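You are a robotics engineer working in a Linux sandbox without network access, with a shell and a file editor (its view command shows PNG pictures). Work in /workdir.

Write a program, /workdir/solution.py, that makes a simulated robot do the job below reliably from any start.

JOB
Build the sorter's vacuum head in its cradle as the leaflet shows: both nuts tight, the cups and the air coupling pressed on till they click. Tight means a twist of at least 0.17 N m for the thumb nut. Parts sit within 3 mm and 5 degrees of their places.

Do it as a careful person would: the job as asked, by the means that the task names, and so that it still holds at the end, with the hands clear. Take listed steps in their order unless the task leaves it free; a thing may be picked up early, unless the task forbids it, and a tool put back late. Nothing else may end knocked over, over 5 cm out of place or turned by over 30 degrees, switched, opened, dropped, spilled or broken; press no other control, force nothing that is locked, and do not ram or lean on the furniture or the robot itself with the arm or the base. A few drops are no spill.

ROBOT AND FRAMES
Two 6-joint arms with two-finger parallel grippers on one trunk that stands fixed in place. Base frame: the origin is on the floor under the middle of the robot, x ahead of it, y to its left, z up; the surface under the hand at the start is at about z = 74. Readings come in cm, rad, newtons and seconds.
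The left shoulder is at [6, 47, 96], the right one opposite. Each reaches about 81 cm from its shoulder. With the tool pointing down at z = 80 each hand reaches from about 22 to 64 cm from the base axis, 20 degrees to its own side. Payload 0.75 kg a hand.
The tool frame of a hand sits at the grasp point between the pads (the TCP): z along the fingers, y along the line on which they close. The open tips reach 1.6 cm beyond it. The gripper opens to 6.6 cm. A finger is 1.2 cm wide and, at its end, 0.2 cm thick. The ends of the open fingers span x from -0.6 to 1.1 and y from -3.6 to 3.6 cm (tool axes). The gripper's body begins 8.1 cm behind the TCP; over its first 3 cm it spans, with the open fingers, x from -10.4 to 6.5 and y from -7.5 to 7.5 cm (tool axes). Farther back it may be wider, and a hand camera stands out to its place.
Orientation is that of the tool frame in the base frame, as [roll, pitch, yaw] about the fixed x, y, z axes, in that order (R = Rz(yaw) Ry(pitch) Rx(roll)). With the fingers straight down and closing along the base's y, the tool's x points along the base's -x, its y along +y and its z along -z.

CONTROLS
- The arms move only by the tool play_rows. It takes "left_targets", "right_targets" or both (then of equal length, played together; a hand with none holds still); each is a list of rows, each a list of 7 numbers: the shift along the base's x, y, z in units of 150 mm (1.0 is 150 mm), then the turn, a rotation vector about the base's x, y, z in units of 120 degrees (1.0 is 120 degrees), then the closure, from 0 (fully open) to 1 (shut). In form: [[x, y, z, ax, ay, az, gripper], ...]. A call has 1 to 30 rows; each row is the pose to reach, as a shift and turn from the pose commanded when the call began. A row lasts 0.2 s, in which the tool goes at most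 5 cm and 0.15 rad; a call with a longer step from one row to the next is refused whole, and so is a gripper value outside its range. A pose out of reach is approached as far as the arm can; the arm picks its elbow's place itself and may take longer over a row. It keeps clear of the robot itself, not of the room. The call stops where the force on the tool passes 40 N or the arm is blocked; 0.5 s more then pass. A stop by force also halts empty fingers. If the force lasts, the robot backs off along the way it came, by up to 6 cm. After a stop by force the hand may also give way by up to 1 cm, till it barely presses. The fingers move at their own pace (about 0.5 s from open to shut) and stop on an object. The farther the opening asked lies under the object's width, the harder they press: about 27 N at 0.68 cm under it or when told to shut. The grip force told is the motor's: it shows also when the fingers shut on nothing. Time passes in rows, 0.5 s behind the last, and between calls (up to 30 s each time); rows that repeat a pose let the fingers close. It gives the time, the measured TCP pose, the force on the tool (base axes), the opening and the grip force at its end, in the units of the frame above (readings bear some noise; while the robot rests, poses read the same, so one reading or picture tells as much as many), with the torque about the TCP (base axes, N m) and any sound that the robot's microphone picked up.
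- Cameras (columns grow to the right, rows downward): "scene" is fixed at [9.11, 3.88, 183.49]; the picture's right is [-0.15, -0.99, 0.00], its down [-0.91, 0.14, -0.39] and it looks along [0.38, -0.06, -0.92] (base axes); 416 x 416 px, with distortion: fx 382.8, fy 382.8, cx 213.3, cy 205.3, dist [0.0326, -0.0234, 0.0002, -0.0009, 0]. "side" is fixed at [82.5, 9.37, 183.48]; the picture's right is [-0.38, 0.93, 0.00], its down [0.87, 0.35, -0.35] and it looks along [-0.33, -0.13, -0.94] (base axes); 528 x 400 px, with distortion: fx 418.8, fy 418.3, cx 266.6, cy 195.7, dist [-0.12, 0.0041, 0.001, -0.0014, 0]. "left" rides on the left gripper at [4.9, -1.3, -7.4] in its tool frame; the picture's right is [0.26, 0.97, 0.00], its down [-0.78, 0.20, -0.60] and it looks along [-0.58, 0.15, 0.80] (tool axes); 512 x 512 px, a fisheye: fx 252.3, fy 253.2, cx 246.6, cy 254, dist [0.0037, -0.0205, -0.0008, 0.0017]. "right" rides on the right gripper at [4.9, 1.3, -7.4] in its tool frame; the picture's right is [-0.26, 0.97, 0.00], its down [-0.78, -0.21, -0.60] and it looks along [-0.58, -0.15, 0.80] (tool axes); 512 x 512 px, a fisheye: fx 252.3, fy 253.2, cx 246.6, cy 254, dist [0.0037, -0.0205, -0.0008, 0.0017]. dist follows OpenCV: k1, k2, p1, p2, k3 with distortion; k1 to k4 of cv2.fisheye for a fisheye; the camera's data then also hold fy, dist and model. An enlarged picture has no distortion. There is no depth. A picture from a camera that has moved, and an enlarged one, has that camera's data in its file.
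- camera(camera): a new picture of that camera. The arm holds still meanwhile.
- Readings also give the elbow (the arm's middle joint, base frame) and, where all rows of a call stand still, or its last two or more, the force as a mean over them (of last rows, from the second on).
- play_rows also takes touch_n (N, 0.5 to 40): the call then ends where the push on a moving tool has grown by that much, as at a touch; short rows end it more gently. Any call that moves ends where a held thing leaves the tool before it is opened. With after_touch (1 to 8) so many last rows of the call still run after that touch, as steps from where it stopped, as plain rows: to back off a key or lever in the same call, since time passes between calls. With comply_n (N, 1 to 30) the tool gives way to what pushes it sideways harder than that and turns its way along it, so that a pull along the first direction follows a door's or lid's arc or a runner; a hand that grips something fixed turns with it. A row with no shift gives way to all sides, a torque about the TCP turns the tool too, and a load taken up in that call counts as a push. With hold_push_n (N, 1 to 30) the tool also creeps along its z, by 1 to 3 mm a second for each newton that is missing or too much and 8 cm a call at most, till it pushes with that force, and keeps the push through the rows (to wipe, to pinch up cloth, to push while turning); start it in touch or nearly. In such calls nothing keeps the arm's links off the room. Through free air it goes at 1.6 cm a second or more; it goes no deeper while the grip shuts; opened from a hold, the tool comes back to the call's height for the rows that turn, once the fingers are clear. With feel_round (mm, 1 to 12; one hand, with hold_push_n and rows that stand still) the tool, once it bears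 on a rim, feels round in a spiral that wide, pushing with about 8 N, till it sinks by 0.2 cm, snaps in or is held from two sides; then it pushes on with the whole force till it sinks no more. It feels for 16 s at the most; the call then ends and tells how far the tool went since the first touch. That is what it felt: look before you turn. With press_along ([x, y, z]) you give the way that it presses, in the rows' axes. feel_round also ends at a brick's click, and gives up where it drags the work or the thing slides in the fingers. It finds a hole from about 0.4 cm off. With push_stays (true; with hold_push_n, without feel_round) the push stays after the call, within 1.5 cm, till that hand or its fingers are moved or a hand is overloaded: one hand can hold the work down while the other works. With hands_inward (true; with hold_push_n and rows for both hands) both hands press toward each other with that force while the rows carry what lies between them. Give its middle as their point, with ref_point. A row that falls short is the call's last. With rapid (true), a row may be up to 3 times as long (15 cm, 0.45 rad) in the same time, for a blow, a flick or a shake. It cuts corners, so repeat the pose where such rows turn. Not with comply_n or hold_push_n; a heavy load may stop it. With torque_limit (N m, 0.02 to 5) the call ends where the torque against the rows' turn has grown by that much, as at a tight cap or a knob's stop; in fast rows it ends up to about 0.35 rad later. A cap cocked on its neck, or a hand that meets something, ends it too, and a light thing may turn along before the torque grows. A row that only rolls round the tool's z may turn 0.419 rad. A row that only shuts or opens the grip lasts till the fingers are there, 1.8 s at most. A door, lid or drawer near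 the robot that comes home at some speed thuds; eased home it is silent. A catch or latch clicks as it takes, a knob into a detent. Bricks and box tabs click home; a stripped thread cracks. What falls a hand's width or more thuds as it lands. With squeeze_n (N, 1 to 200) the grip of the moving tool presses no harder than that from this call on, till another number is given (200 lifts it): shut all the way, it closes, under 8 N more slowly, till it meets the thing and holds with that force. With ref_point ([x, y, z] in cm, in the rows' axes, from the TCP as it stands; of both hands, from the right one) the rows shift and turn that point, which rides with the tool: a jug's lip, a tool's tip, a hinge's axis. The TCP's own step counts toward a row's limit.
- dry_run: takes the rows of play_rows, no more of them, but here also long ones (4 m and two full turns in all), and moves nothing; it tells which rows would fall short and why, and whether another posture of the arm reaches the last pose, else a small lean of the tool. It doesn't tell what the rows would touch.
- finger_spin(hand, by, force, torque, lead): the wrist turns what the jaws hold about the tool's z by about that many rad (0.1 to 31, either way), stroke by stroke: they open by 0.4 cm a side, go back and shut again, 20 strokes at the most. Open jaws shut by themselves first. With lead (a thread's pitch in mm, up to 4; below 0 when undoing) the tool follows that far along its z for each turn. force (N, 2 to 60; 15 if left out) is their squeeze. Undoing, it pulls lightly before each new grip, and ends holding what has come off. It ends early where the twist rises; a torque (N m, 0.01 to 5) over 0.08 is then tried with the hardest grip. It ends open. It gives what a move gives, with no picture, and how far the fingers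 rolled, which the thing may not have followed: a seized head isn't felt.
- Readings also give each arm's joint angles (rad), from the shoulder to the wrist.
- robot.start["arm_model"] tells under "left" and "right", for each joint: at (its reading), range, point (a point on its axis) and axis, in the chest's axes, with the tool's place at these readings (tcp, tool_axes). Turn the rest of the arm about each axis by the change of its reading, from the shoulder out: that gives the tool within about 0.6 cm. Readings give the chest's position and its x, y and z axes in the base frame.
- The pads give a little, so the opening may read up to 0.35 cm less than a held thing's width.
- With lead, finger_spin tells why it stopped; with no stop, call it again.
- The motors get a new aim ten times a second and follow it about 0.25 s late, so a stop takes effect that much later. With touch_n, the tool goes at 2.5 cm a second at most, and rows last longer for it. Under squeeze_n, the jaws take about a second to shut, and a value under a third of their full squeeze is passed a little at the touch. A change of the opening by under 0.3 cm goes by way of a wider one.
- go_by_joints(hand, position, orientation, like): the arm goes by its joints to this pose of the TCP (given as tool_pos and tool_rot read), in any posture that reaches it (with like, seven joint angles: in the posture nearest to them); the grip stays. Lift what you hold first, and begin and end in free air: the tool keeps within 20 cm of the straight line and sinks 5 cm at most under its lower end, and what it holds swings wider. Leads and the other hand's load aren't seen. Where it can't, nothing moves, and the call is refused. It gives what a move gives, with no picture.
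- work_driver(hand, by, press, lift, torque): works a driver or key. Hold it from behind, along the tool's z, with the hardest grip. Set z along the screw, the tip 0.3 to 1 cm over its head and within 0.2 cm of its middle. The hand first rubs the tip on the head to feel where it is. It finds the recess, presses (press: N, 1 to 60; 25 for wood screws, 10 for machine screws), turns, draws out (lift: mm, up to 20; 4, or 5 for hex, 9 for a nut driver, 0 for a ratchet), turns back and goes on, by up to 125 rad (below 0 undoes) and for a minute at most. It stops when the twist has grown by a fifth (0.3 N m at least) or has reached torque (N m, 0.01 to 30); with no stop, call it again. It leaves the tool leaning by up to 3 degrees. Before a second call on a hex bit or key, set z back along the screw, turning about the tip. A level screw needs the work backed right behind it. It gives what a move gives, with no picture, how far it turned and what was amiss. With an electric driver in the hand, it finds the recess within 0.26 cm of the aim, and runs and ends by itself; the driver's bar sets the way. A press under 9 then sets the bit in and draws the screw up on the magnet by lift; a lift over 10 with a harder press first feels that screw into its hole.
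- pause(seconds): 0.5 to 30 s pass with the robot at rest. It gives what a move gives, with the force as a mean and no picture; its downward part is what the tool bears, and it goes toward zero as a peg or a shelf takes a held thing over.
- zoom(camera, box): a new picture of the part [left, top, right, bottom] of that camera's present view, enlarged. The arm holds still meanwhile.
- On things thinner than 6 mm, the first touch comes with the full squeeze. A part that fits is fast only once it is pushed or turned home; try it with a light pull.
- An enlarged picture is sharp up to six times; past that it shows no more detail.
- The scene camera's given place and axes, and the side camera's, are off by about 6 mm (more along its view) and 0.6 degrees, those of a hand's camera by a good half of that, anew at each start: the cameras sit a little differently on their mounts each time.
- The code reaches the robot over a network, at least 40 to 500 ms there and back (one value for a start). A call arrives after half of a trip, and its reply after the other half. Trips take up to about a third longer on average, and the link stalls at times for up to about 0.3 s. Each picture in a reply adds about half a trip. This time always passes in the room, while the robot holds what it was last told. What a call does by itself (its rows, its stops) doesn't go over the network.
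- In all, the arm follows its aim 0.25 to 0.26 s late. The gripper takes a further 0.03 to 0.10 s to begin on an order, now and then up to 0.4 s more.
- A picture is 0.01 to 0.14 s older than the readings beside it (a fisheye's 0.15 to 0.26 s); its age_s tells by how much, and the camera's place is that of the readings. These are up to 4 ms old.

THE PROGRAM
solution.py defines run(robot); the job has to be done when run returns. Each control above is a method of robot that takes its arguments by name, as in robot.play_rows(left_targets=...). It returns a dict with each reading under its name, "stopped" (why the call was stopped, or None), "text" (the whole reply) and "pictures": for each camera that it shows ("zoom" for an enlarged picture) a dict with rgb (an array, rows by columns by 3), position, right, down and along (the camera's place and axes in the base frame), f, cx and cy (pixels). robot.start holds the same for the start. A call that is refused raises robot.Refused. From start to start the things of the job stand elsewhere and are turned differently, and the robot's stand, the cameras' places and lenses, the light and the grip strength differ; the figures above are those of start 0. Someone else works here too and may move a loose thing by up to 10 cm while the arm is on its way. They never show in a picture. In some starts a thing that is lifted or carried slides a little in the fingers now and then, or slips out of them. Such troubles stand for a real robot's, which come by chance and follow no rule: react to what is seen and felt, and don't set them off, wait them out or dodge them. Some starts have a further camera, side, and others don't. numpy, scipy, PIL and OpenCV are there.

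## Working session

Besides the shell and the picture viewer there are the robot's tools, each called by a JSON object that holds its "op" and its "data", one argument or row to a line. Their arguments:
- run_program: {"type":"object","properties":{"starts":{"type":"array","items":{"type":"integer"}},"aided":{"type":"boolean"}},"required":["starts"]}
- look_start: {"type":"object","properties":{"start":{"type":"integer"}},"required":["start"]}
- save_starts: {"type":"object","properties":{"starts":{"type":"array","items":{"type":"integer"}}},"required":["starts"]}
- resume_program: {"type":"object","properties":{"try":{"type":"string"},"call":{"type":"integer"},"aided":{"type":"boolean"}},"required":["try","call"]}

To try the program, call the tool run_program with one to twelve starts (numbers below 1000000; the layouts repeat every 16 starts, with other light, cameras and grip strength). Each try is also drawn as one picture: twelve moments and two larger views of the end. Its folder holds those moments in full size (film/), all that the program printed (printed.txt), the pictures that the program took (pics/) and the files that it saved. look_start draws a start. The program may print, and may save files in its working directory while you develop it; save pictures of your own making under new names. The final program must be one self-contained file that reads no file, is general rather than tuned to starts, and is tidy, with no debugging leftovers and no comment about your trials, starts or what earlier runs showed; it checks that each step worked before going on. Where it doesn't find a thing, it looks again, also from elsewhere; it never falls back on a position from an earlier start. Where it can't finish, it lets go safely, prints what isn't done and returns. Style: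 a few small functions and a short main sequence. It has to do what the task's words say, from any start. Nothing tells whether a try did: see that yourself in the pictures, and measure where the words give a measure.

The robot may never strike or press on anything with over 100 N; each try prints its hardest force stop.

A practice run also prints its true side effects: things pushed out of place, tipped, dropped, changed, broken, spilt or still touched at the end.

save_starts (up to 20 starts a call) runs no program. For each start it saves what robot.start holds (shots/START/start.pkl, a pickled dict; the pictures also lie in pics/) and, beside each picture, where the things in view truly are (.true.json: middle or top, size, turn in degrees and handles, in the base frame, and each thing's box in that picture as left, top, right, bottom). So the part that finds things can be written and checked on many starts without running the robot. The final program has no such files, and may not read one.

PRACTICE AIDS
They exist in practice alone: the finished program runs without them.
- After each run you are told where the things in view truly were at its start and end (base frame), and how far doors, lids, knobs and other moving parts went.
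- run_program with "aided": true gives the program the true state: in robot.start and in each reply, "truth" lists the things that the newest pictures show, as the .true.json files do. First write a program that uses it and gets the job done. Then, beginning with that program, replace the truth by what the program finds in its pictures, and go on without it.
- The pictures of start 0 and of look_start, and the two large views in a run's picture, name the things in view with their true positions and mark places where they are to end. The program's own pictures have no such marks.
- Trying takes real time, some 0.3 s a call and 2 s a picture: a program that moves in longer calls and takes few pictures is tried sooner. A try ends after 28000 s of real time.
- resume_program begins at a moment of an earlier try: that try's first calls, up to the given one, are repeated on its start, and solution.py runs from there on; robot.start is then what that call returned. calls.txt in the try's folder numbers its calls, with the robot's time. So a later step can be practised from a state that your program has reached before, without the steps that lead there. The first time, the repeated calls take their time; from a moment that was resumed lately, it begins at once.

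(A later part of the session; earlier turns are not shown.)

{"op": "run_program", "data": {
  "starts": [2,3,4,10,1,8]
}}

```text
start 2: the program ran to its end; ended at 316 s after 188 calls; force stops 2, the hardest at 40 N; side effects: none; picture: runs/039_start2/film.png
truly, at the start (base frame, cm): manifold block middle [47.0, 9.8, 76.4], turned -110.0 degrees; brass stem middle [63.0, -23.0, 77.3], turned -90.0 degrees; brass stem middle [63.0, -27.5, 77.3], turned -90.0 degrees; brass stem middle [63.0, -32.0, 77.3], turned -90.0 degrees; brass stem middle [63.0, -36.5, 77.3], turned -90.0 degrees; keeper plate middle [63.0, 33.0, 75.8], turned -90.0 degrees; suction cup middle [38.0, -9.0, 75.3], turned -85.0 degrees; suction cup middle [44.8, -44.4, 75.3], turned -17.0 degrees; suction cup middle [38.9, -26.4, 75.3], turned 99.0 degrees; suction cup middle [42.4, -18.0, 75.3], turned 173.0 degrees; thumb nut middle [55.3, -45.4, 75.1], turned 47.0 degrees; thumb nut middle [56.3, -19.9, 75.1], turned -180.0 degrees; air coupling middle [56.2, -25.2, 76.1], turned 108.0 degrees
truly, at the end (base frame, cm): manifold block middle [58.9, 0.0, 77.6], turned -90.0 degrees; brass stem middle [63.0, -23.0, 77.3], turned -90.0 degrees; brass stem middle [63.0, -27.5, 77.3], turned -90.0 degrees; brass stem middle [63.0, -32.0, 77.3], turned -90.0 degrees; brass stem middle [63.0, -36.5, 77.3], turned -90.0 degrees; keeper plate middle [63.0, 33.0, 75.8], turned -90.0 degrees; suction cup middle [38.0, -9.0, 75.3], turned -85.0 degrees; suction cup middle [44.8, -44.4, 75.3], turned -17.0 degrees; suction cup middle [38.9, -26.4, 75.3], turned 99.0 degrees; suction cup middle [42.4, -18.0, 75.3], turned 173.0 degrees; thumb nut middle [55.3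, -45.4, 75.1], turned 47.0 degrees; thumb nut middle [56.3, -19.9, 75.1], turned -180.0 degrees; air coupling middle [56.2, -25.2, 76.1], turned 108.0 degrees
[57 t=92] dropped on purpose; trying again
[111 t=198] the left arm did not get there: stopped in row 5 (left hand): the force on the tool passed its limit at 40 N (the readings are from after the stop); the commanded pose is now the measured one; trying again
[114 t=203] the left arm did not get there: stopped in row 9 (left hand): the force on the tool passed its limit at 40 N (the readings are from after the stop); the commanded pose is now the measured one

start 3: the program ran to its end; ended at 182 s after 110 calls; force stops 0; side effects: none; picture: runs/039_start3/film.png
truly, at the start (base frame, cm): manifold block middle [42.4, 31.0, 76.4], turned -66.0 degrees; brass stem middle [63.0, -23.0, 77.3], turned -90.0 degrees; brass stem middle [63.0, -27.5, 77.3], turned -90.0 degrees; brass stem middle [63.0, -32.0, 77.3], turned -90.0 degrees; brass stem middle [63.0, -36.5, 77.3], turned -90.0 degrees; keeper plate middle [63.0, 33.0, 75.8], turned -90.0 degrees; suction cup middle [42.4, -5.2, 75.3], turned 123.0 degrees; suction cup middle [69.0, -16.0, 75.3], turned -117.0 degrees; suction cup middle [51.1, -1.8, 75.3], turned -162.0 degrees; suction cup middle [55.3, -42.3, 75.3], turned 101.0 degrees; thumb nut middle [55.6, -31.5, 75.1], turned -156.0 degrees; thumb nut middle [44.5, -42.0, 75.1], turned -74.0 degrees; air coupling middle [63.6, -49.9, 76.1], turned 63.0 degrees
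truly, at the end (base frame, cm): manifold block middle [58.9, 0.1, 77.6], turned -90.0 degrees; brass stem middle [63.0, -23.0, 77.3], turned -90.0 degrees; brass stem middle [63.0, -27.5, 77.3], turned -90.0 degrees; brass stem middle [63.0, -32.0, 77.3], turned -90.0 degrees; brass stem middle [63.0, -36.5, 77.3], turned -90.0 degrees; keeper plate middle [63.0, 33.0, 75.8], turned -90.0 degrees; suction cup middle [42.4, -5.2, 75.3], turned 123.0 degrees; suction cup middle [69.0, -16.0, 75.3], turned -117.0 degrees; suction cup middle [51.1, -1.8, 75.3], turned -162.0 degrees; suction cup middle [55.3, -42.3, 75.3], turned 101.0 degrees; thumb nut middle [55.6, -31.5, 75.1], turned -156.0 degrees; thumb nut middle [44.5, -42.0, 75.1], turned -74.0 degrees; air coupling middle [63.6, -49.9, 76.1], turned 63.0 degrees
[56 t=90] the left arm did not get there: stopped in row 12 (left hand): the held thing left the tool; the commanded pose is now the measured one; trying again

start 4: the program ran to its end; ended at 412 s after 228 calls; force stops 7, the hardest at 40 N; side effects: none; picture: runs/039_start4/film.png
truly, at the start (base frame, cm): manifold block middle [44.0, 20.1, 76.4], turned -160.0 degrees; brass stem middle [63.0, -23.0, 77.3], turned -90.0 degrees; brass stem middle [63.0, -27.5, 77.3], turned -90.0 degrees; brass stem middle [63.0, -32.0, 77.3], turned -90.0 degrees; brass stem middle [63.0, -36.5, 77.3], turned -90.0 degrees; keeper plate middle [63.0, 33.0, 75.8], turned -90.0 degrees; suction cup middle [46.5, -1.4, 75.3], turned -42.0 degrees; suction cup middle [51.8, -7.1, 75.3], turned 40.0 degrees; suction cup middle [44.5, -40.3, 75.3], turned 83.0 degrees; suction cup middle [42.0, -12.6, 75.3], turned -170.0 degrees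; thumb nut middle [51.8, -35.8, 75.1], turned 129.0 degrees; thumb nut middle [37.7, -28.7, 75.1], turned -159.0 degrees; air coupling middle [56.0, -30.8, 76.1], turned 78.0 degrees
truly, at the end (base frame, cm): manifold block middle [58.9, 0.0, 77.6], turned -90.0 degrees; brass stem middle [63.0, -23.0, 77.3], turned -90.0 degrees; brass stem middle [63.0, -27.5, 77.3], turned -90.0 degrees; brass stem middle [63.0, -32.0, 77.3], turned -90.0 degrees; brass stem middle [63.0, -36.5, 77.3], turned -90.0 degrees; keeper plate middle [63.0, 33.0, 75.8], turned -90.0 degrees; suction cup middle [46.5, -1.4, 75.3], turned -41.0 degrees; suction cup middle [46.5, -5.1, 75.1], turned 115.0 degrees; suction cup middle [44.5, -40.3, 75.3], turned 83.0 degrees; suction cup middle [42.0, -12.6, 75.3], turned -170.0 degrees; thumb nut middle [51.8, -35.8, 75.1], turned 129.0 degrees; thumb nut middle [37.7, -28.7, 75.1], turned -159.0 degrees; air coupling middle [56.0, -30.8, 76.1], turned 78.0 degrees
[57 t=102] dropped on purpose; trying again
[99 t=176] the left arm did not get there: stopped in row 4 (left hand): the force on the tool passed its limit at 40 N (the readings are from after the stop); the commanded pose is now the measured one; trying again
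[102 t=180] the left arm did not get there: stopped in row 2 (left hand): the force on the tool passed its limit at 40 N (the readings are from after the stop); the commanded pose is now the measured one
[105 t=183] the left arm did not get there: stopped in row 3 (left hand): the force on the tool passed its limit at 40 N (the readings are from after the stop); the commanded pose is now the measured one
[148 t=258] the left arm did not get there: stopped in row 2 (left hand): the force on the tool passed its limit at 40 N (the readings are from after the stop); the commanded pose is now the measured one; trying again
[150 t=260] the left arm did not get there: stopped in row 3 (left hand): the force on the tool passed its limit at 40 N (the readings are from after the stop); the commanded pose is now the measured one
[152 t=263] the left arm did not get there: stopped in row 3 (left hand): the force on the tool passed its limit at 40 N (the readings are from after the stop); the commanded pose is now the measured one

start 10: the program ran to its end; ended at 346 s after 208 calls; force stops 6, the hardest at 40 N; side effects: none; picture: runs/039_start10/film.png
truly, at the start (base frame, cm): manifold block middle [43.7, 28.2, 76.4], turned -86.0 degrees; brass stem middle [63.0, -23.0, 77.3], turned -90.0 degrees; brass stem middle [63.0, -27.5, 77.3], turned -90.0 degrees; brass stem middle [63.0, -32.0, 77.3], turned -90.0 degrees; brass stem middle [63.0, -36.5, 77.3], turned -90.0 degrees; keeper plate middle [63.0, 33.0, 75.8], turned -90.0 degrees; suction cup middle [36.2, -15.4, 75.3], turned 95.0 degrees; suction cup middle [50.7, 2.2, 75.3], turned 87.0 degrees; suction cup middle [40.6, -4.5, 75.3], turned 146.0 degrees; suction cup middle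 [53.3, -24.9, 75.3], turned -172.0 degrees; thumb nut middle [46.8, -2.7, 75.1], turned -95.0 degrees; thumb nut middle [75.8, -27.8, 75.1], turned -164.0 degrees; air coupling middle [42.5, -39.0, 76.1], turned 16.0 degrees; leaflet middle [77.6, 6.1, 87.3], turned -92.0 degrees
truly, at the end (base frame, cm): manifold block middle [44.6, 6.5, 78.3], turned -102.0 degrees; brass stem middle [63.0, -23.0, 77.3], turned -90.0 degrees; brass stem middle [63.0, -27.5, 77.3], turned -90.0 degrees; brass stem middle [63.0, -32.0, 77.3], turned -90.0 degrees; brass stem middle [63.0, -36.5, 77.3], turned -90.0 degrees; keeper plate middle [63.0, 33.0, 75.8], turned -90.0 degrees; suction cup middle [36.2, -15.4, 75.3], turned 95.0 degrees; suction cup middle [48.8, 3.0, 75.1], turned 81.0 degrees; suction cup middle [38.8, -3.9, 75.4], turned 132.0 degrees; suction cup middle [53.3, -24.9, 75.3], turned -172.0 degrees; thumb nut middle [48.1, -3.0, 75.1], turned -71.0 degrees; thumb nut middle [75.8, -27.8, 75.1], turned -164.0 degrees; air coupling middle [42.5, -39.0, 76.1], turned 16.0 degrees
[58 t=94] dropped on purpose; trying again
[101 t=166] the left arm did not get there: stopped in row 4 (left hand): the force on the tool passed its limit at 40 N (the readings are from after the stop); the commanded pose is now the measured one; trying again
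[104 t=169] the left arm did not get there: stopped in row 3 (left hand): the force on the tool passed its limit at 40 N (the readings are from after the stop); the commanded pose is now the measured one
[107 t=172] the left arm did not get there: stopped in row 3 (left hand): the force on the tool passed its limit at 40 N (the readings are from after the stop); the commanded pose is now the measured one
[149 t=238] the left arm did not get there: stopped in row 5 (left hand): the force on the tool passed its limit at 40 N (the readings are from after the stop); the commanded pose is now the measured one; trying again
[152 t=241] the left arm did not get there: stopped in row 3 (left hand): the force on the tool passed its limit at 40 N (the readings are from after the stop); the commanded pose is now the measured one
[155 t=245] the left arm did not get there: stopped in row 3 (left hand): the force on the tool passed its limit at 40 N (the readings are from after the stop); the commanded pose is now the measured one
[206 t=331] The vacuum head is not finished: the block is not where it was.

start 1: the program ran to its end; ended at 481 s after 227 calls; force stops 7, the hardest at 40 N; side effects: none; picture: runs/039_start1/film.png
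truly, at the start (base frame, cm): manifold block middle [38.5, 10.1, 76.4], turned -155.0 degrees; brass stem middle [63.0, -23.0, 77.3], turned -90.0 degrees; brass stem middle [63.0, -27.5, 77.3], turned -90.0 degrees; brass stem middle [63.0, -32.0, 77.3], turned -90.0 degrees; brass stem middle [63.0, -36.5, 77.3], turned -90.0 degrees; keeper plate middle [63.0, 33.0, 75.8], turned -90.0 degrees; suction cup middle [67.9, -15.8, 75.3], turned -117.0 degrees; suction cup middle [48.8, -10.1, 75.3], turned -94.0 degrees; suction cup middle [60.0, -47.9, 75.3], turned -33.0 degrees; suction cup middle [72.5, -28.1, 75.3], turned -12.0 degrees; thumb nut middle [41.8, -21.5, 75.1], turned -39.0 degrees; thumb nut middle [42.4, -10.4, 75.1], turned -20.0 degrees; air coupling middle [31.7, -29.0, 76.1], turned 118.0 degrees
truly, at the end (base frame, cm): manifold block middle [59.0, 0.0, 77.6], turned -90.0 degrees; brass stem middle [63.0, -23.0, 77.3], turned -90.0 degrees; brass stem middle [63.0, -27.5, 77.3], turned -90.0 degrees; brass stem middle [63.0, -32.0, 77.3], turned -90.0 degrees; brass stem middle [63.0, -36.5, 77.3], turned -90.0 degrees; keeper plate middle [63.0, 33.0, 75.8], turned -90.0 degrees; suction cup middle [67.9, -15.8, 75.3], turned -117.0 degrees; suction cup middle [48.8, -10.1, 75.3], turned -94.0 degrees; suction cup middle [60.0, -47.9, 75.3], turned -33.0 degrees; suction cup middle [72.5, -28.1, 75.3], turned -12.0 degrees; thumb nut middle [41.8, -21.5, 75.1], turned -39.0 degrees; thumb nut middle [42.4, -10.4, 75.1], turned -20.0 degrees; air coupling middle [31.7, -29.0, 76.1], turned 118.0 degrees
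[57 t=118] dropped on purpose; trying again
[100 t=215] the left arm did not get there: stopped in row 2 (left hand): the force on the tool passed its limit at 40 N (the readings are from after the stop); the commanded pose is now the measured one; trying again
[102 t=217] the left arm did not get there: stopped in row 3 (left hand): the force on the tool passed its limit at 40 N (the readings are from after the stop); the commanded pose is now the measured one
[104 t=220] the left arm did not get there: stopped in row 3 (left hand): the force on the tool passed its limit at 40 N (the readings are from after the stop); the commanded pose is now the measured one
[147 t=307] the left arm did not get there: stopped in row 2 (left hand): the force on the tool passed its limit at 40 N (the readings are from after the stop); the commanded pose is now the measured one; trying again
[149 t=310] the left arm did not get there: stopped in row 3 (left hand): the force on the tool passed its limit at 40 N (the readings are from after the stop); the commanded pose is now the measured one
[151 t=313] the left arm did not get there: stopped in row 3 (left hand): the force on the tool passed its limit at 40 N (the readings are from after the stop); the commanded pose is now the measured one

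start 8: the program ran to its end; ended at 336 s after 173 calls; force stops 1, the hardest at 40 N; side effects: none; picture: runs/039_start8/film.png
truly, at the start (base frame, cm): manifold block middle [41.1, 41.1, 76.4], turned -115.0 degrees; brass stem middle [63.0, -23.0, 77.3], turned -90.0 degrees; brass stem middle [63.0, -27.5, 77.3], turned -90.0 degrees; brass stem middle [63.0, -32.0, 77.3], turned -90.0 degrees; brass stem middle [63.0, -36.5, 77.3], turned -90.0 degrees; keeper plate middle [63.0, 33.0, 75.8], turned -90.0 degrees; suction cup middle [70.3, -14.9, 75.3], turned 39.0 degrees; suction cup middle [48.8, -9.3, 75.3], turned 112.0 degrees; suction cup middle [40.3, -10.3, 75.3], turned -46.0 degrees; suction cup middle [43.7, -46.8, 75.3], turned -179.0 degrees; thumb nut middle [46.1, -39.0, 75.1], turned -25.0 degrees; thumb nut middle [67.8, -36.8, 75.1], turned 169.0 degrees; air coupling middle [45.7, -32.9, 76.1], turned -176.0 degrees
truly, at the end (base frame, cm): manifold block middle [58.9, -0.1, 77.6], turned -90.0 degrees; brass stem middle [63.0, -23.0, 77.3], turned -90.0 degrees; brass stem middle [63.0, -27.5, 77.3], turned -90.0 degrees; brass stem middle [63.0, -32.0, 77.3], turned -90.0 degrees; brass stem middle [63.0, -36.5, 77.3], turned -90.0 degrees; keeper plate middle [63.0, 33.0, 75.8], turned -90.0 degrees; suction cup middle [70.3, -14.9, 75.3], turned 39.0 degrees; suction cup middle [48.7, -9.4, 75.3], turned 112.0 degrees; suction cup middle [40.3, -10.3, 75.3], turned -46.0 degrees; suction cup middle [43.7, -46.8, 75.3], turned -179.0 degrees; thumb nut middle [46.1, -39.0, 75.1], turned -25.0 degrees; thumb nut middle [67.8, -36.8, 75.1], turned 169.0 degrees; air coupling middle [45.7, -32.9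, 76.1], turned -176.0 degrees
[57 t=114] dropped on purpose; trying again
[99 t=196] the left arm did not get there: stopped in row 5 (left hand): the force on the tool passed its limit at 40 N (the readings are from after the stop); the commanded pose is now the measured one; trying again
```

```bash
cd /workdir && ls && wc -l kin.py vis.py things.py see.py arm.py plan.py job.py dbg.py && cat build.sh final.sh lg.sh
```

```text
__pycache__
arm.py
arm_v1.py
arm_v2.py
bench.py
bot.py
build.sh
c1.py
c2.py
cal.pkl
cl.py
dbg.py
dev.py
drop.py
dropkey
e1.py
e2.py
e3.py
e4.py
exp10.py
exp11.py
f1.py
f2.py
f3.py
f4.py
few.py
final.sh
g1.py
g2.py
g3.py
g4.py
g5.py
g6.py
g7.py
g8.py
job.py
job0.py
k1.py
k10.py
k11.py
k12.py
k13.py
k14.py
k15.py
k16.py
k17.py
k18.py
k19.py
k2.py
k3.py
k4.py
k5.py
k6.py
k7.py
k8.py
k9.py
keep
kin.py
kin_old.py
lay.py
lay.txt
lg.sh
lib0.py
m1.py
mont.py
off.py
old_arm3.py
old_arm4.py
old_job1.py
old_job2.py
old_see1.py
old_vis2.py
p1.py
p2.py
pic.py
pics
plan.py
runs
see.py
shots
solution.py
start0
stat.py
sub.py
t1.py
t2.py
t3.py
t4.py
t5.py
t6.py
things.py
things_v1.py
vis.py
vis_old.py
vis_v1.py
w1.py
x1.py
x10.py
x2.py
x3.py
x4.py
x5.py
x6.py
x7.py
x8.py
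x9.py
  100 kin.py
  241 vis.py
  138 things.py
  108 see.py
  248 arm.py
  121 plan.py
  541 job.py
   82 dbg.py
 1579 total
#!/bin/bash
# build.sh [extra files...] : debug build -> solution.py ; STOP=name stops after that checkpoint
cd /workdir; cat kin.py vis.py things.py see.py arm.py plan.py job.py dbg.py "$@" > solution.py
[ -n "$STOP" ] && echo "STOP='$STOP'" >> solution.py
python -m py_compile solution.py && wc -l solution.py
#!/bin/bash
cd /workdir; cat kin.py vis.py things.py see.py arm.py plan.py job.py | grep -v '#D$' > solution.py; python -m py_compile solution.py && wc -l solution.py
#!/bin/bash
# lg.sh run from to [grep -v pattern]
awk -v a=$2 -v b=$3 '$1>=a && $1<=b' runs/$1/log.txt | grep -v "${4:- found \|   base\| sight \|heard snap$}" | cut -c1-${W:-190}
```

```bash
cd /workdir && cat job.py
```

```text
# ---------------------------------------------------------------- handling a part

# rise: how far above its seat a part first meets it; push: in newtons; clicks: whether it snaps home;
# enough: from how far above its goal it drops home when let go; slack: how far above its seat it may be seen then.
Fit = collections.namedtuple('Fit', 'rise push clicks enough slack')
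FITS = {'block': Fit(1.0, 8, False, 0.75, 0.22), 'coupling': Fit(1.2, 12, True, 0, 0.22),
        'stem': Fit(1.8, 7, False, 1.2, 0.5), 'keeper': Fit(4.0, 6, False, 2.8, 0.3),
        'nut': Fit(1.1, 6, False, 0.5, 1.05), 'cup': Fit(1.2, 14, True, 0, 0.22)}
THREAD = 0.6


def likely_poses(view, part, others):
    """How a part may rest, each pose with a bonus: as it was known, and the ways that suit its silhouette."""
    guesses = []
    fits = spot(view, part.name, others, part.middle, 2.5, 0.08) if part.round else []
    for score, pose in fits:
        if score > max(0.2, fits[0][0] - 0.4) and all(pose[:3, 2] @ other[:3, 2] < 0.6 for _, other in guesses):
            guesses.append((0.4 * (score - fits[0][0]), pose))
    return [(0.06, part.pose), *guesses[:4]]


def inspect(arm, part, things):
    """Measure how a loose part rests, from close by."""
    others, view = without(things, part), arm.look(carry(part.pose, part.points) if part.round else None, 55)
    away, results = unit((part.at - view.pose[:3, 3]) * [1, 1, 0]), []
    for bonus, guess in likely_poses(view, part, others):
        up = guess[2, :3] ** 2
        for shift in (0, -0.4, 0.4):
            fix = locate([view], part.solids, frame(shift * away) @ guess, [*(0.7 - 0.6 * up), *(0.015 + 0.1 * up)], others, 0.8)
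            lies_in_something = up[2] < 0.5 and clearance(carry(fix.pose, part.points), others) < -0.4
            results.append((fix.share + bonus - 0.3 * lies_in_something, fix.pose))
            if fix.share > 0.9:
                break
    if part.name == 'block' and max(share for share, _ in results) < 0.88:
        results += find_tumbled(view, part, others)
    share, pose = max(results, key=lambda result: result[0])
    note('inspect', part.name, show(wgap(part.pose, pose)), ' '.join('%.2f%s' % (s, 'LU^'[[0, -1, 1].index(round(p[2, 2]))]) for s, p in sorted(results, key=lambda r: -r[0])[:5])); snap([view], [(part.solids, pose)], 'inspect')  #D
    if share < 0.5:
        raise Trouble(f'the {part.name} is not where it was')
    part.pose = pose


def take(arm, part, stance, grasp):
    """Grip a part and lift it."""
    pose = stance @ grasp
    pose = raised(pose, max(0, TABLE + 0.05 - carry(pose, hand_points(0))[:, 2].min()))
    arm.grip(part.span + 1.4, squeeze_n=200)
    arm.slide(raised(pose, HOVER))
    arm.lower(pose)
    say(arm, 'down', pose)  #D
    arm.grip(0)
    say(arm, 'shut', pose)  #D
    if not 0.55 * part.width < arm.width < part.span + 0.3:
        raise Trouble(f'the fingers missed the {part.name}')
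    arm.cargo, arm.held = part, inv(arm.pose) @ stance
    arm.held[1, 3] = 0
    arm.slide(raised(pose, HOVER + 1))
    arm.weigh()


def check_grip(arm):
    if arm.width < 0.4 * arm.cargo.width:
        raise Trouble(f'the {arm.cargo.name} slipped out of the fingers')


def bring(arm, pose, things):
    arm.travel(pose @ inv(arm.held), without(things, arm.cargo))
    check_grip(arm)


def let_go(arm):
    arm.cargo, arm.load[:] = None, 0
    arm.relax()
    arm.grip(min(arm.width + 1, 6.6), squeeze_n=200)
    arm.slide(raised(arm.goal, HOVER))
    arm.grip(6.6)


def put_down(arm, pose, things):
    bring(arm, raised(pose, HOVER), things)
    arm.lower(raised(pose, -0.1) @ inv(arm.held))
    say(arm, 'put', pose @ inv(arm.held))  #D
    let_go(arm)


def lay_aside(arm, things):
    """Put the held part down on a free stretch of the table."""
    part, others = arm.cargo, without(things, arm.cargo)
    options = [hold for pose in rests(part, others) for hold in holds([arm], part, pose, others, 1, [inv(arm.held)]).values()]
    if options:
        arm.slide(raised(arm.goal, 3))
        put_down(arm, min(options, key=lambda hold: hold.cost).stance, things)


# ---------------------------------------------------------------- the block after a fall

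def rolled(pose, angle, pivot=(0, 0, 1.3)):
    """The block's pose, turned about its length so that the lug rises."""
    return pose @ frame(pivot, turn([angle, 0, 0])) @ frame(np.negative(pivot))


def find_tumbled(view, block, things):
    """Fit a block that may lie askew, on top of something or on its back."""
    along = frame([*block.at[:2], TABLE + 0.2], rz(np.arctan2(block.pose[1, 0], block.pose[0, 0])))
    ways = itertools.product((0, np.pi), (0, -0.4, 0.4, 1.57), np.arange(-2, 3) * 0.9, (0, 1.3, 2.6))
    guesses = [rolled(along @ frame(R=rz(end)) @ frame((0, side, up)), roll) for end, roll, side, up in ways]
    for reach in (1.2, 0.8):
        fixes = [locate([view], BLOCK, guess, [1, 0.8, 0.8, 0.2, 0.1, 0.1], things, reach, 0.25) for guess in guesses]
        guesses = [fix.pose for fix in sorted(fixes, key=lambda fix: -fix.share)[:12]]
    return [(fix.share, fix.pose) for fix in fixes if fix.share > 0.7]


def graspable(arms, block, things):
    """The nearest pose to the block's at which it can be gripped; the fingers right it as they close."""
    changes = sorted(itertools.product(np.arange(16) * 0.05, (0, 0.5, 2.6)), key=lambda change: 4 * change[0] + change[1])
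    poses = (raised(rolled(block.pose, angle), up) for angle, up in changes)
    return next((pose for pose in poses if holds(arms, block, pose, without(things, block), 1.4)), block.pose)


def tip_upright(arm, block):
    """Push a block that lies on its back over by its lug."""
    arm.grip(0)
    for height, beside in ((9, 4.8), (5, 4.8), (5, -1.5), (11, -1.5)):
        arm.slide(frame(carry(block.pose, (0, height, beside)), arm.goal[:3, :3]))
    arm.grip(6.6)
    block.pose = rolled(block.pose, -np.pi / 2, (0, -1.8, 0))


# ---------------------------------------------------------------- fitting a part, under the eyes of both hands

def watch(arm, seat, things):
    """Bring a hand to where its camera sees a seat from the side."""
    towards = heading(arm.hand, seat[:3, 3])
    arm.travel(frame(seat[:3, 3] + rz(np.radians(towards)) @ [-17, 0, 10.5], lean(towards, 20)), things)


def stereo(arms, part, seat, things):
    """Both hands' pictures of a part and its seat, their places corrected by what is built so far."""
    built = [thing for thing in things if thing.fixed and thing.name in FITS and thing is not part] or things[:1]
    solids = [Placed(solid, inv(seat) @ thing.pose) for thing in built for solid in thing.solids]
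    around = np.vstack([carry(part.pose, part.points), carry(seat, list(itertools.product((-2, 2), (-2, 2), (-2, 2))))])
    views = [arm.look(around if part.round else None, 15) for arm in arms]
    for view, other in zip(views, arms[::-1]):
        view.screens.append((whole_fingers(other.width), other.pose))
        seen = locate([view], solids, seat, [0.15] * 3 + [0.002] * 3, [part], 0.5, 0.12)
        note('   base %.2f' % seen.share, show(wgap(seat, seen.pose)))  #D
        if seen.share > 0.4:
            view.move(seat @ inv(seen.pose))
    _built[:] = solids, seat  #D
    return views, built


def best_fix(views, part, guesses, spread, things, reach):
    fix = max((locate(views, part.solids, guess, spread, things, reach) for guess in guesses), key=lambda fix: fix.share)
    snap(views, [(part.solids, fix.pose), tuple(_built)], 'measure')  #D
    return fix


def holding(arm, pose):
    """The tool pose that brings the held part to a pose, set as straight as the arm's reach allows."""
    swing = rotvec(arm.goal[:3, :3] @ (pose @ inv(arm.held))[:3, :3].T)
    for share in np.linspace(0, 1, 11):
        goal = frame(pose[:3, 3], turn(share * swing) @ pose[:3, :3]) @ inv(arm.held)
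        if arm.reaches(goal) and arm.reaches(raised(goal, -1.5)):
            break
    if share * norm(swing) > 0.15:
        raise Trouble(f'the {arm.cargo.name} has turned in the fingers')
    return goal


def line_up(arms, pose, seat, things):
    """Hold a part at a pose, and measure how it sits in the fingers until that is settled."""
    arm, part = arms[0], arms[0].cargo
    slip = [0.4, 0.15, 0.4, 0.03, 0.12, 0.005] if part.round else [0.5, 0.15, 0.3, 0.03, 0.1, 0.015]
    for _ in range(3):
        check_grip(arm)
        part.pose = arm.pose @ arm.held
        views, built = stereo(arms, part, seat, things)
        fix = best_fix(views, part, [part.pose], slip, built, 0.8)
        if fix.share < 0.7:
            shifts = [frame(PINCH + [x, 0, z], ry(a)) @ frame(-PINCH) for x, z in ((0, 0), (0, 0.8), (-0.8, 0), (0.8, 0))
                      for a in np.arange(-2, 3) * (0.25 if part.round else 0.1)]
            fix = best_fix(views, part, [arm.pose @ shift @ arm.held for shift in shifts], slip, built, 0.6)
        note('line_up %.2f' % fix.share, show(gap(part.pose, fix.pose)))  #D
        if fix.share < 0.4:
            raise Trouble(f'the {part.name} has shifted in the fingers')
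        change, arm.held = gap(part.pose, fix.pose), inv(arm.pose) @ fix.pose
        if norm(change[:3]) < 0.6 and norm(change[3:]) < 0.07:
            return
        arm.slide(holding(arm, pose))


def press(arm, push, feel=False):
    """Press the held part down, if asked feeling for the way in; tells whether it clicked."""
    arm.sounds = ''
    arm.ways = np.clip((ik(arm.hand, raised(arm.goal, -1)) - ik(arm.hand, arm.goal)) / 0.005, -1, 1)
    arm.turning = ik(arm.hand, arm.goal)
    if feel:
        arm.play([arm.goal] * 3, hold_push_n=push, press_along=[0, 0, -1], feel_round=3)
    else:
        arm.play([arm.goal] * int(6 + 3 * FITS[arm.cargo.name].rise), hold_push_n=push, press_along=[0, 0, -1])
    check_grip(arm)
    return 'snap' in arm.sounds or 'click' in arm.sounds


def insert(arms, seat, things):
    """Bring the held part into its seat. It comes down on a slant, so that no joint stands still in its friction,
    and a little short, since pressing makes the arm reach out."""
    arm, part = arms[0], arms[0].cargo
    rise, push, clicks, enough, _ = FITS[part.name]
    outward = rz(np.radians(heading(arm.hand, seat[:3, 3])))
    far, near, rim = (frame(outward @ [-0.1 - 0.4 * up, 0.35 * SIDE[arm.hand] * up, up + rise + 0.2]) @ seat for up in (3, 1.3, 0))
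    bring(arm, far, things)
    watch(arms[1], seat, without(things, part))
    for attempt in range(6):
        line_up(arms, far, seat, things)
        arm.slide(holding(arm, near), stride=1.0)
        arm.weigh()
        arm.slide(holding(arm, rim), stride=1.0)
        say_part(arm, 'near', arm.held, raised(seat, rise + 0.2))  #D
        clicked = press(arm, push, feel=(attempt + clicks) % 2)
        say_part(arm, 'pressed', arm.held, seat)  #D
        *aside, height = (arm.pose @ arm.held - seat)[:3, 3]
        if clicks and not clicked and height < 0.5 and norm(aside) < 0.8:
            clicked = press(arm, push + 5)
            say_part(arm, 'harder', arm.held, seat)  #D
        if clicked if clicks else height < enough:
            part.pose = seat
            return let_go(arm)
        arm.slide(raised(arm.goal, rise + 3 - height))
        arm.slide(holding(arm, far))
    raise Trouble(f'the {part.name} does not go in')


def find_at_seat(arms, part, seat, things):
    """Measure a part that sits in or on its seat; tells whether it is there."""
    part.pose = raised(seat, 0.3)
    views, built = stereo(arms, part, seat, things)
    guesses = [raised(seat, z) for z in np.arange(0, FITS[part.name].rise + 0.8, 0.5)]
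    part.pose, share, _ = best_fix(views, part, guesses, [0.2, 0.2, 0.3, 0.04, 0.04, 0.005], built, 0.35)
    note('seated', part.name, '%.2f' % share, show(gap(seat, part.pose)))  #D
    return share > 0.5


def sits(part, seat, slack=None):
    off = gap(seat, part.pose)
    return norm(off[:2]) < 0.3 and off[2] < (slack or FITS[part.name].slack) and norm(off[3:5]) < 0.08


# ---------------------------------------------------------------- turning a nut

def nut_hold(arm, seat, roll):
    """The tool pose that rolls about a nut's middle, as upright as the arm can be without stretching fully."""
    at = seat[:3, 3] + 1.8 * UP
    poses = [frame(at, lean(heading(arm.hand, at), tilt) @ rz(roll)) @ frame(-0.9 * UP) for tilt in range(6, 16)]
    return next((pose for pose in poses if arm.reaches(pose, 0.02) and ik(arm.hand, pose)[2] > 0.62), poses[-1])


def straddle(arm, seat, roll):
    """Open the fingers and set them round the nut anew."""
    arm.grip(3.5)
    arm.slide(raised(arm.goal, max(0, (nut_hold(arm, seat, roll) - arm.goal)[2, 3] + 2)))
    arm.roll(roll - ik(arm.hand, arm.goal)[5])
    arm.slide(raised(nut_hold(arm, seat, roll), 2))
    arm.lower(nut_hold(arm, seat, roll))
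    arm.ways[:5] = 0
    say(arm, 'straddle', arm.goal)  #D


def run_down(arm, seat):
    """Turn a nut with light strokes until the twist rises or the fingers ride off it."""
    straddle(arm, seat, -1.3)
    for stroke in range(30):
        arm.grip(0, squeeze_n=10)
        if arm.width < 1.5:
            raise Trouble('the fingers missed the nut')
        stopped = arm.roll(2.6, 0.2, torque_limit=0.22)
        say(arm, 'stroke %d twist %.2f' % (stroke, arm.twist), arm.goal, arm.last)  #D
        if stopped or arm.twist > 0.17 or arm.width < 2.15:
            return
        arm.grip(3.5)
        arm.roll(-2.6)
        arm.weigh([0.5] * 5 + [0])
    raise Trouble('the nut does not run down')


def firm_up(arm, seat):
    """Twist a nut in small steps with a hard grip; gives the twists that it held out against."""
    straddle(arm, seat, -0.4)
    arm.grip(0, squeeze_n=24)
    twists = []
    while len(twists) < 14 and sum(twist > 0.42 for twist in twists) < 3 and not arm.roll(0.05) and arm.width > 2:
        twists.append(arm.twist)
    note('firm', np.round(twists, 2))  #D
    arm.relax()
    return twists


def tighten(arm, nut, seat, things):
    """The twist asked for is 0.17 N m; friction and noise add to the readings, so these must be about twice that."""
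    arm.travel(raised(nut_hold(arm, seat, -1.3), 2.5), without(things, nut))
    twists, firm = [], []
    for _ in range(8):
        if max(twists, default=0) < 0.25:
            run_down(arm, seat)
        twists = firm_up(arm, seat)
        firm += [twist for twist in twists if twist > 0.3]
        if len(firm) >= 8 or sum(twist > 0.36 for twist in firm) >= 3:
            return let_go(arm)
    raise Trouble('the nut does not get tight')


# ---------------------------------------------------------------- the work bench

TRIES = 7
LOOSE = ['keeper', 'block', 'coupling'] + 4 * ['stem'] + 4 * ['cup'] + 2 * ['nut']


class Bench:
    """The robot, and what it knows of the things in front of it."""

    def __init__(self, robot):
        self.arms, self.things = [Arm(robot, hand) for hand in SIDE], []
        self.cameras = [Camera(robot, name) for name in ('scene', 'side') if name in robot.start['pictures']]

    def named(self, name, fixed=True):
        return [thing for thing in self.things if thing.name == name and thing.fixed == fixed]

    def clear(self, but=None):
        for arm in without(self.arms, but):
            arm.park(self.things)

    def room_sights(self):
        wide = [(camera.look(), np.array([55, 0]), 45) for camera in self.cameras]
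        return wide, [(camera.look(square(near, 16), 6), np.array(near), 16)
                      for camera in self.cameras for near in itertools.product((38, 70), (-48, -16, 16, 48))]

    def hand_sights(self):
        sights = []
        for arm in self.arms:
            for x, y in ((38, 40), (62, 36), (50, 16), (36, 8)):
                near = np.array([x, y * SIDE[arm.hand], TABLE])
                arm.travel(aimed(arm, near, 26, 0, 15, 0), self.things, margin=6)
                sights.append((arm.look(), near, 20))
            arm.park(self.things)
        return sights

    def set_up(self, troubles):
        """Find the cradle, and by it correct the arms and the cameras."""
        self.clear()
        for arm in self.arms:
            find_mount(arm)
        fits = [find('cradle', [(camera.look(), np.array([55, 0]), 45)], []) for camera in self.cameras]
        cradle, score = max(fits, key=lambda fit: fit[1])
        if score < 0.5 or troubles % 2:
            cradle, score = find('cradle', self.hand_sights(), [])
        if score < 0.4:
            raise Trouble('the cradle is not to be seen')
        cradle = Thing('cradle', calibrate(self.arms, cradle.pose))
        for camera, (seen, score) in zip(self.cameras, fits):
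            camera.shift += (cradle.at - seen.at) * (score > 0.5)
        note('cradle', cradle.at, [c.shift for c in self.cameras], [np.degrees(a.offsets).round(1) for a in self.arms])  #D
        cradle.fixed, self.things = True, [cradle]
        self.survey()
        return cradle

    def survey(self, needed=None, doubt=False):
        """Find all loose parts anew; the hands look too where the room's cameras leave doubt."""
        self.clear()
        wide, near = self.room_sights()
        if not self.sort_out(wide, near, needed) or doubt:
            sights = self.hand_sights()
            self.sort_out(wide + sights, near + sights, needed)

    def sort_out(self, wide, near, needed):
        """Find the parts in the sights; tells whether the ones needed were found."""
        self.things = [thing for thing in self.things if thing.fixed]
        wanted, missing = collections.Counter(LOOSE) - collections.Counter(thing.name for thing in self.things), set()
        self.furnish('leaflet', wide, carry(self.things[0].pose, (0, 25, 0)), 16)
        for name in wanted.elements():
            part, score = find(name, wide if KINDS[name].slant is None else near, self.things)
            note('found', name, part.at, '%.2f' % score, 'up %.1f' % part.pose[2, 2], 'yaw %.0f' % np.degrees(np.arctan2(part.pose[1, 0], part.pose[0, 0])))  #D
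            if score < 0.42:
                missing.add(name)
                continue
            self.things.append(part)
            if name == 'keeper' and not self.named('stand'):
                self.things.append(Thing('stand', part.pose))
                self.things[-1].fixed = True
            if name == 'stem':
                self.furnish('rack', wide, part.at, 12)
        return needed not in missing if needed else not missing

    def furnish(self, name, wide, near, half):
        """Find something that stays where it is, unless it is known already."""
        if not self.named(name):
            thing, score = find(name, [(view, near, half) for view, _, _ in wide], self.things)
            note('furnish', name, thing.at, '%.2f' % score)  #D
            thing.fixed = True
            if score > 0.45:
                self.things.append(thing)

    def back_off(self):
        """Put down what is held, open the hands and take them out of the way."""
        for arm in sorted(self.arms, key=lambda arm: arm.closure):
            for attempt in range(4):
                try:
                    if attempt < 2 and arm.cargo and arm.width > 0.4 * arm.cargo.width:
                        lay_aside(arm, self.things)
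                    if arm.closure:
                        let_go(arm)
                    arm.park(self.things)
                    break
                except Trouble as trouble:
                    print(trouble)

    def tipped(self, seat):
        """The block's seat, tipped towards the robot as far as the left arm needs to reach it."""
        grasp = grasps(Thing('block', seat))[0]
        poses = [rolled(raised(seat, 0.45), angle, (0, -1.8, 0)) for angle in np.radians(np.arange(11))]
        return next((pose for pose in poses if self.arms[0].reaches(pose @ grasp, 0.01)), poses[-1])

    def move(self, parts, seat):
        """Take one of the parts a leg further towards its seat; gives the part, and whether it has got there."""
        goal, heavy = raised(seat, THREAD * (parts[0].name == 'nut')), parts[0].name == 'block'
        if heavy:
            goal, parts[0].pose = self.tipped(seat), graspable(self.arms, parts[0], self.things)
        part, (_, arm, grasp, source, target), last = route(self.arms, parts, goal, self.things)
        note('route', part.name, part.at, arm.hand, 'tilt %.0f' % np.degrees(np.arccos(-(source @ grasp)[2, 2])), np.degrees(ik(arm.hand, source @ grasp)).round(), '->', target[:3, 3], np.degrees(ik(arm.hand, target @ grasp)).round(), last, '%.1f' % _)  #D
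        self.clear(but=arm)
        arm.travel(raised(source @ grasp, HOVER + 3 * heavy), self.things)
        inspect(arm, part, self.things)
        if heavy and part.pose[2, 1] > 0.95:
            tip_upright(arm, part)
            return part, False
        if heavy:
            part.pose = graspable(self.arms, part, self.things)
        stance = min(stances(part, part.pose), key=lambda stance: norm(gap(source, stance)[3:]))
        off = gap(source, stance)
        if norm(off[:3]) > 1.2 or norm(off[3:]) > 0.25 or not arm.reaches(stance @ grasp):
            return part, False
        take(arm, part, stance, grasp)
        if last:
            insert([arm, *without(self.arms, arm)], target, self.things)
        else:
            put_down(arm, target, self.things)
            part.pose = target @ inv(stance) @ part.pose
        return part, last

    def deliver(self, parts, seat):
        """Bring one of the parts to its seat."""
        for _ in range(8):
            part, there = self.move(parts, seat)
            if there and not find_at_seat(self.arms, part, seat, self.things):
                raise Trouble(f'the {part.name} is not to be seen at its place')
            if there and sits(part, seat):
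                return part
            parts = [part]
        raise Trouble(f'the {part.name} does not get to its place')

    def screw_down(self, nut, seat):
        arm = min(self.arms, key=lambda arm: norm(nut.at - shoulder(arm.hand)))
        watch(without(self.arms, arm)[0], seat, self.things)
        tighten(arm, nut, seat, self.things)
        if not (find_at_seat(self.arms, nut, seat, self.things) and sits(nut, seat, 0.22)):
            raise Trouble('the nut is not down on the keeper')

    def recover(self, name, seat, doubt):
        """Look where things are after a trouble; gives the part that is at the seat, if there is one."""
        part = Thing(name, seat)
        for arm in self.arms:
            watch(arm, seat, self.things)
        if not find_at_seat(self.arms, part, seat, self.things) or name == 'block' and not sits(part, seat):
            return self.survey(name, doubt)
        part.fixed = True
        self.things.append(part)
        self.survey()
        part.fixed = False
        return part

    def mount(self, troubles, name, seat):
        part = troubles and self.recover(name, seat, doubt=troubles > 2)
        if not self.named(name, fixed=False):
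            raise Trouble(f'no {name} is to be seen')
        if not part or FITS[name].clicks or not sits(part, seat):
            part = self.deliver([part] if part else self.named(name, fixed=False), seat)
        if name == 'nut':
            self.screw_down(part, seat)
        part.pose, part.fixed = part.pose if name == 'block' else seat, True
        return part

    def persist(self, step, *arguments):
        """Do a step, backing off and beginning anew after a trouble; the step is told how many there were."""
        for troubles in range(TRIES):
            try:
                return step(troubles, *arguments)
            except Trouble as trouble:
                if troubles == TRIES - 1:
                    raise
                print(f'{trouble}; trying again')
                self.back_off()

    def fit(self, name, base, at):
        """Bring a part of this name to its seat on a base, and see that it is there."""
        return self.persist(self.mount, name, base.pose @ frame(at))


def build(bench):
    cradle = bench.persist(bench.set_up)
    checkpoint(bench, 'setup')  #D
    block = bench.fit('block', cradle, (0, 0, PLATE))
    checkpoint(bench, 'block')  #D
    bench.fit('coupling', block, (0, PORT, 1.45))
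    checkpoint(bench, 'coupling')  #D
    for x in HOLES:
        bench.fit('stem', block, (x, 0, 0.8))
        checkpoint(bench, 'stem')  #D
    bench.fit('keeper', block, (0, 0, BLOCK_TOP))
    checkpoint(bench, 'keeper')  #D
    for x in STUDS:
        bench.fit('nut', block, (x, 0, KEEPER_TOP))
        checkpoint(bench, 'nut')  #D
    for x in HOLES:
        bench.fit('cup', block, (x, 0, 5.4))
        checkpoint(bench, 'cup')  #D


def run(robot):
    robot = Timed(robot)  #D
    bench = Bench(robot)
    try:
        build(bench)
        print('The vacuum head is built.')
    except Trouble as trouble:
        print(f'The vacuum head is not finished: {trouble}.')
    except Enough: pass  #D
    except Exception: import traceback; note(traceback.format_exc()); print('CRASH')  #D
    finally: finish(robot)  #D
    bench.back_off()
```

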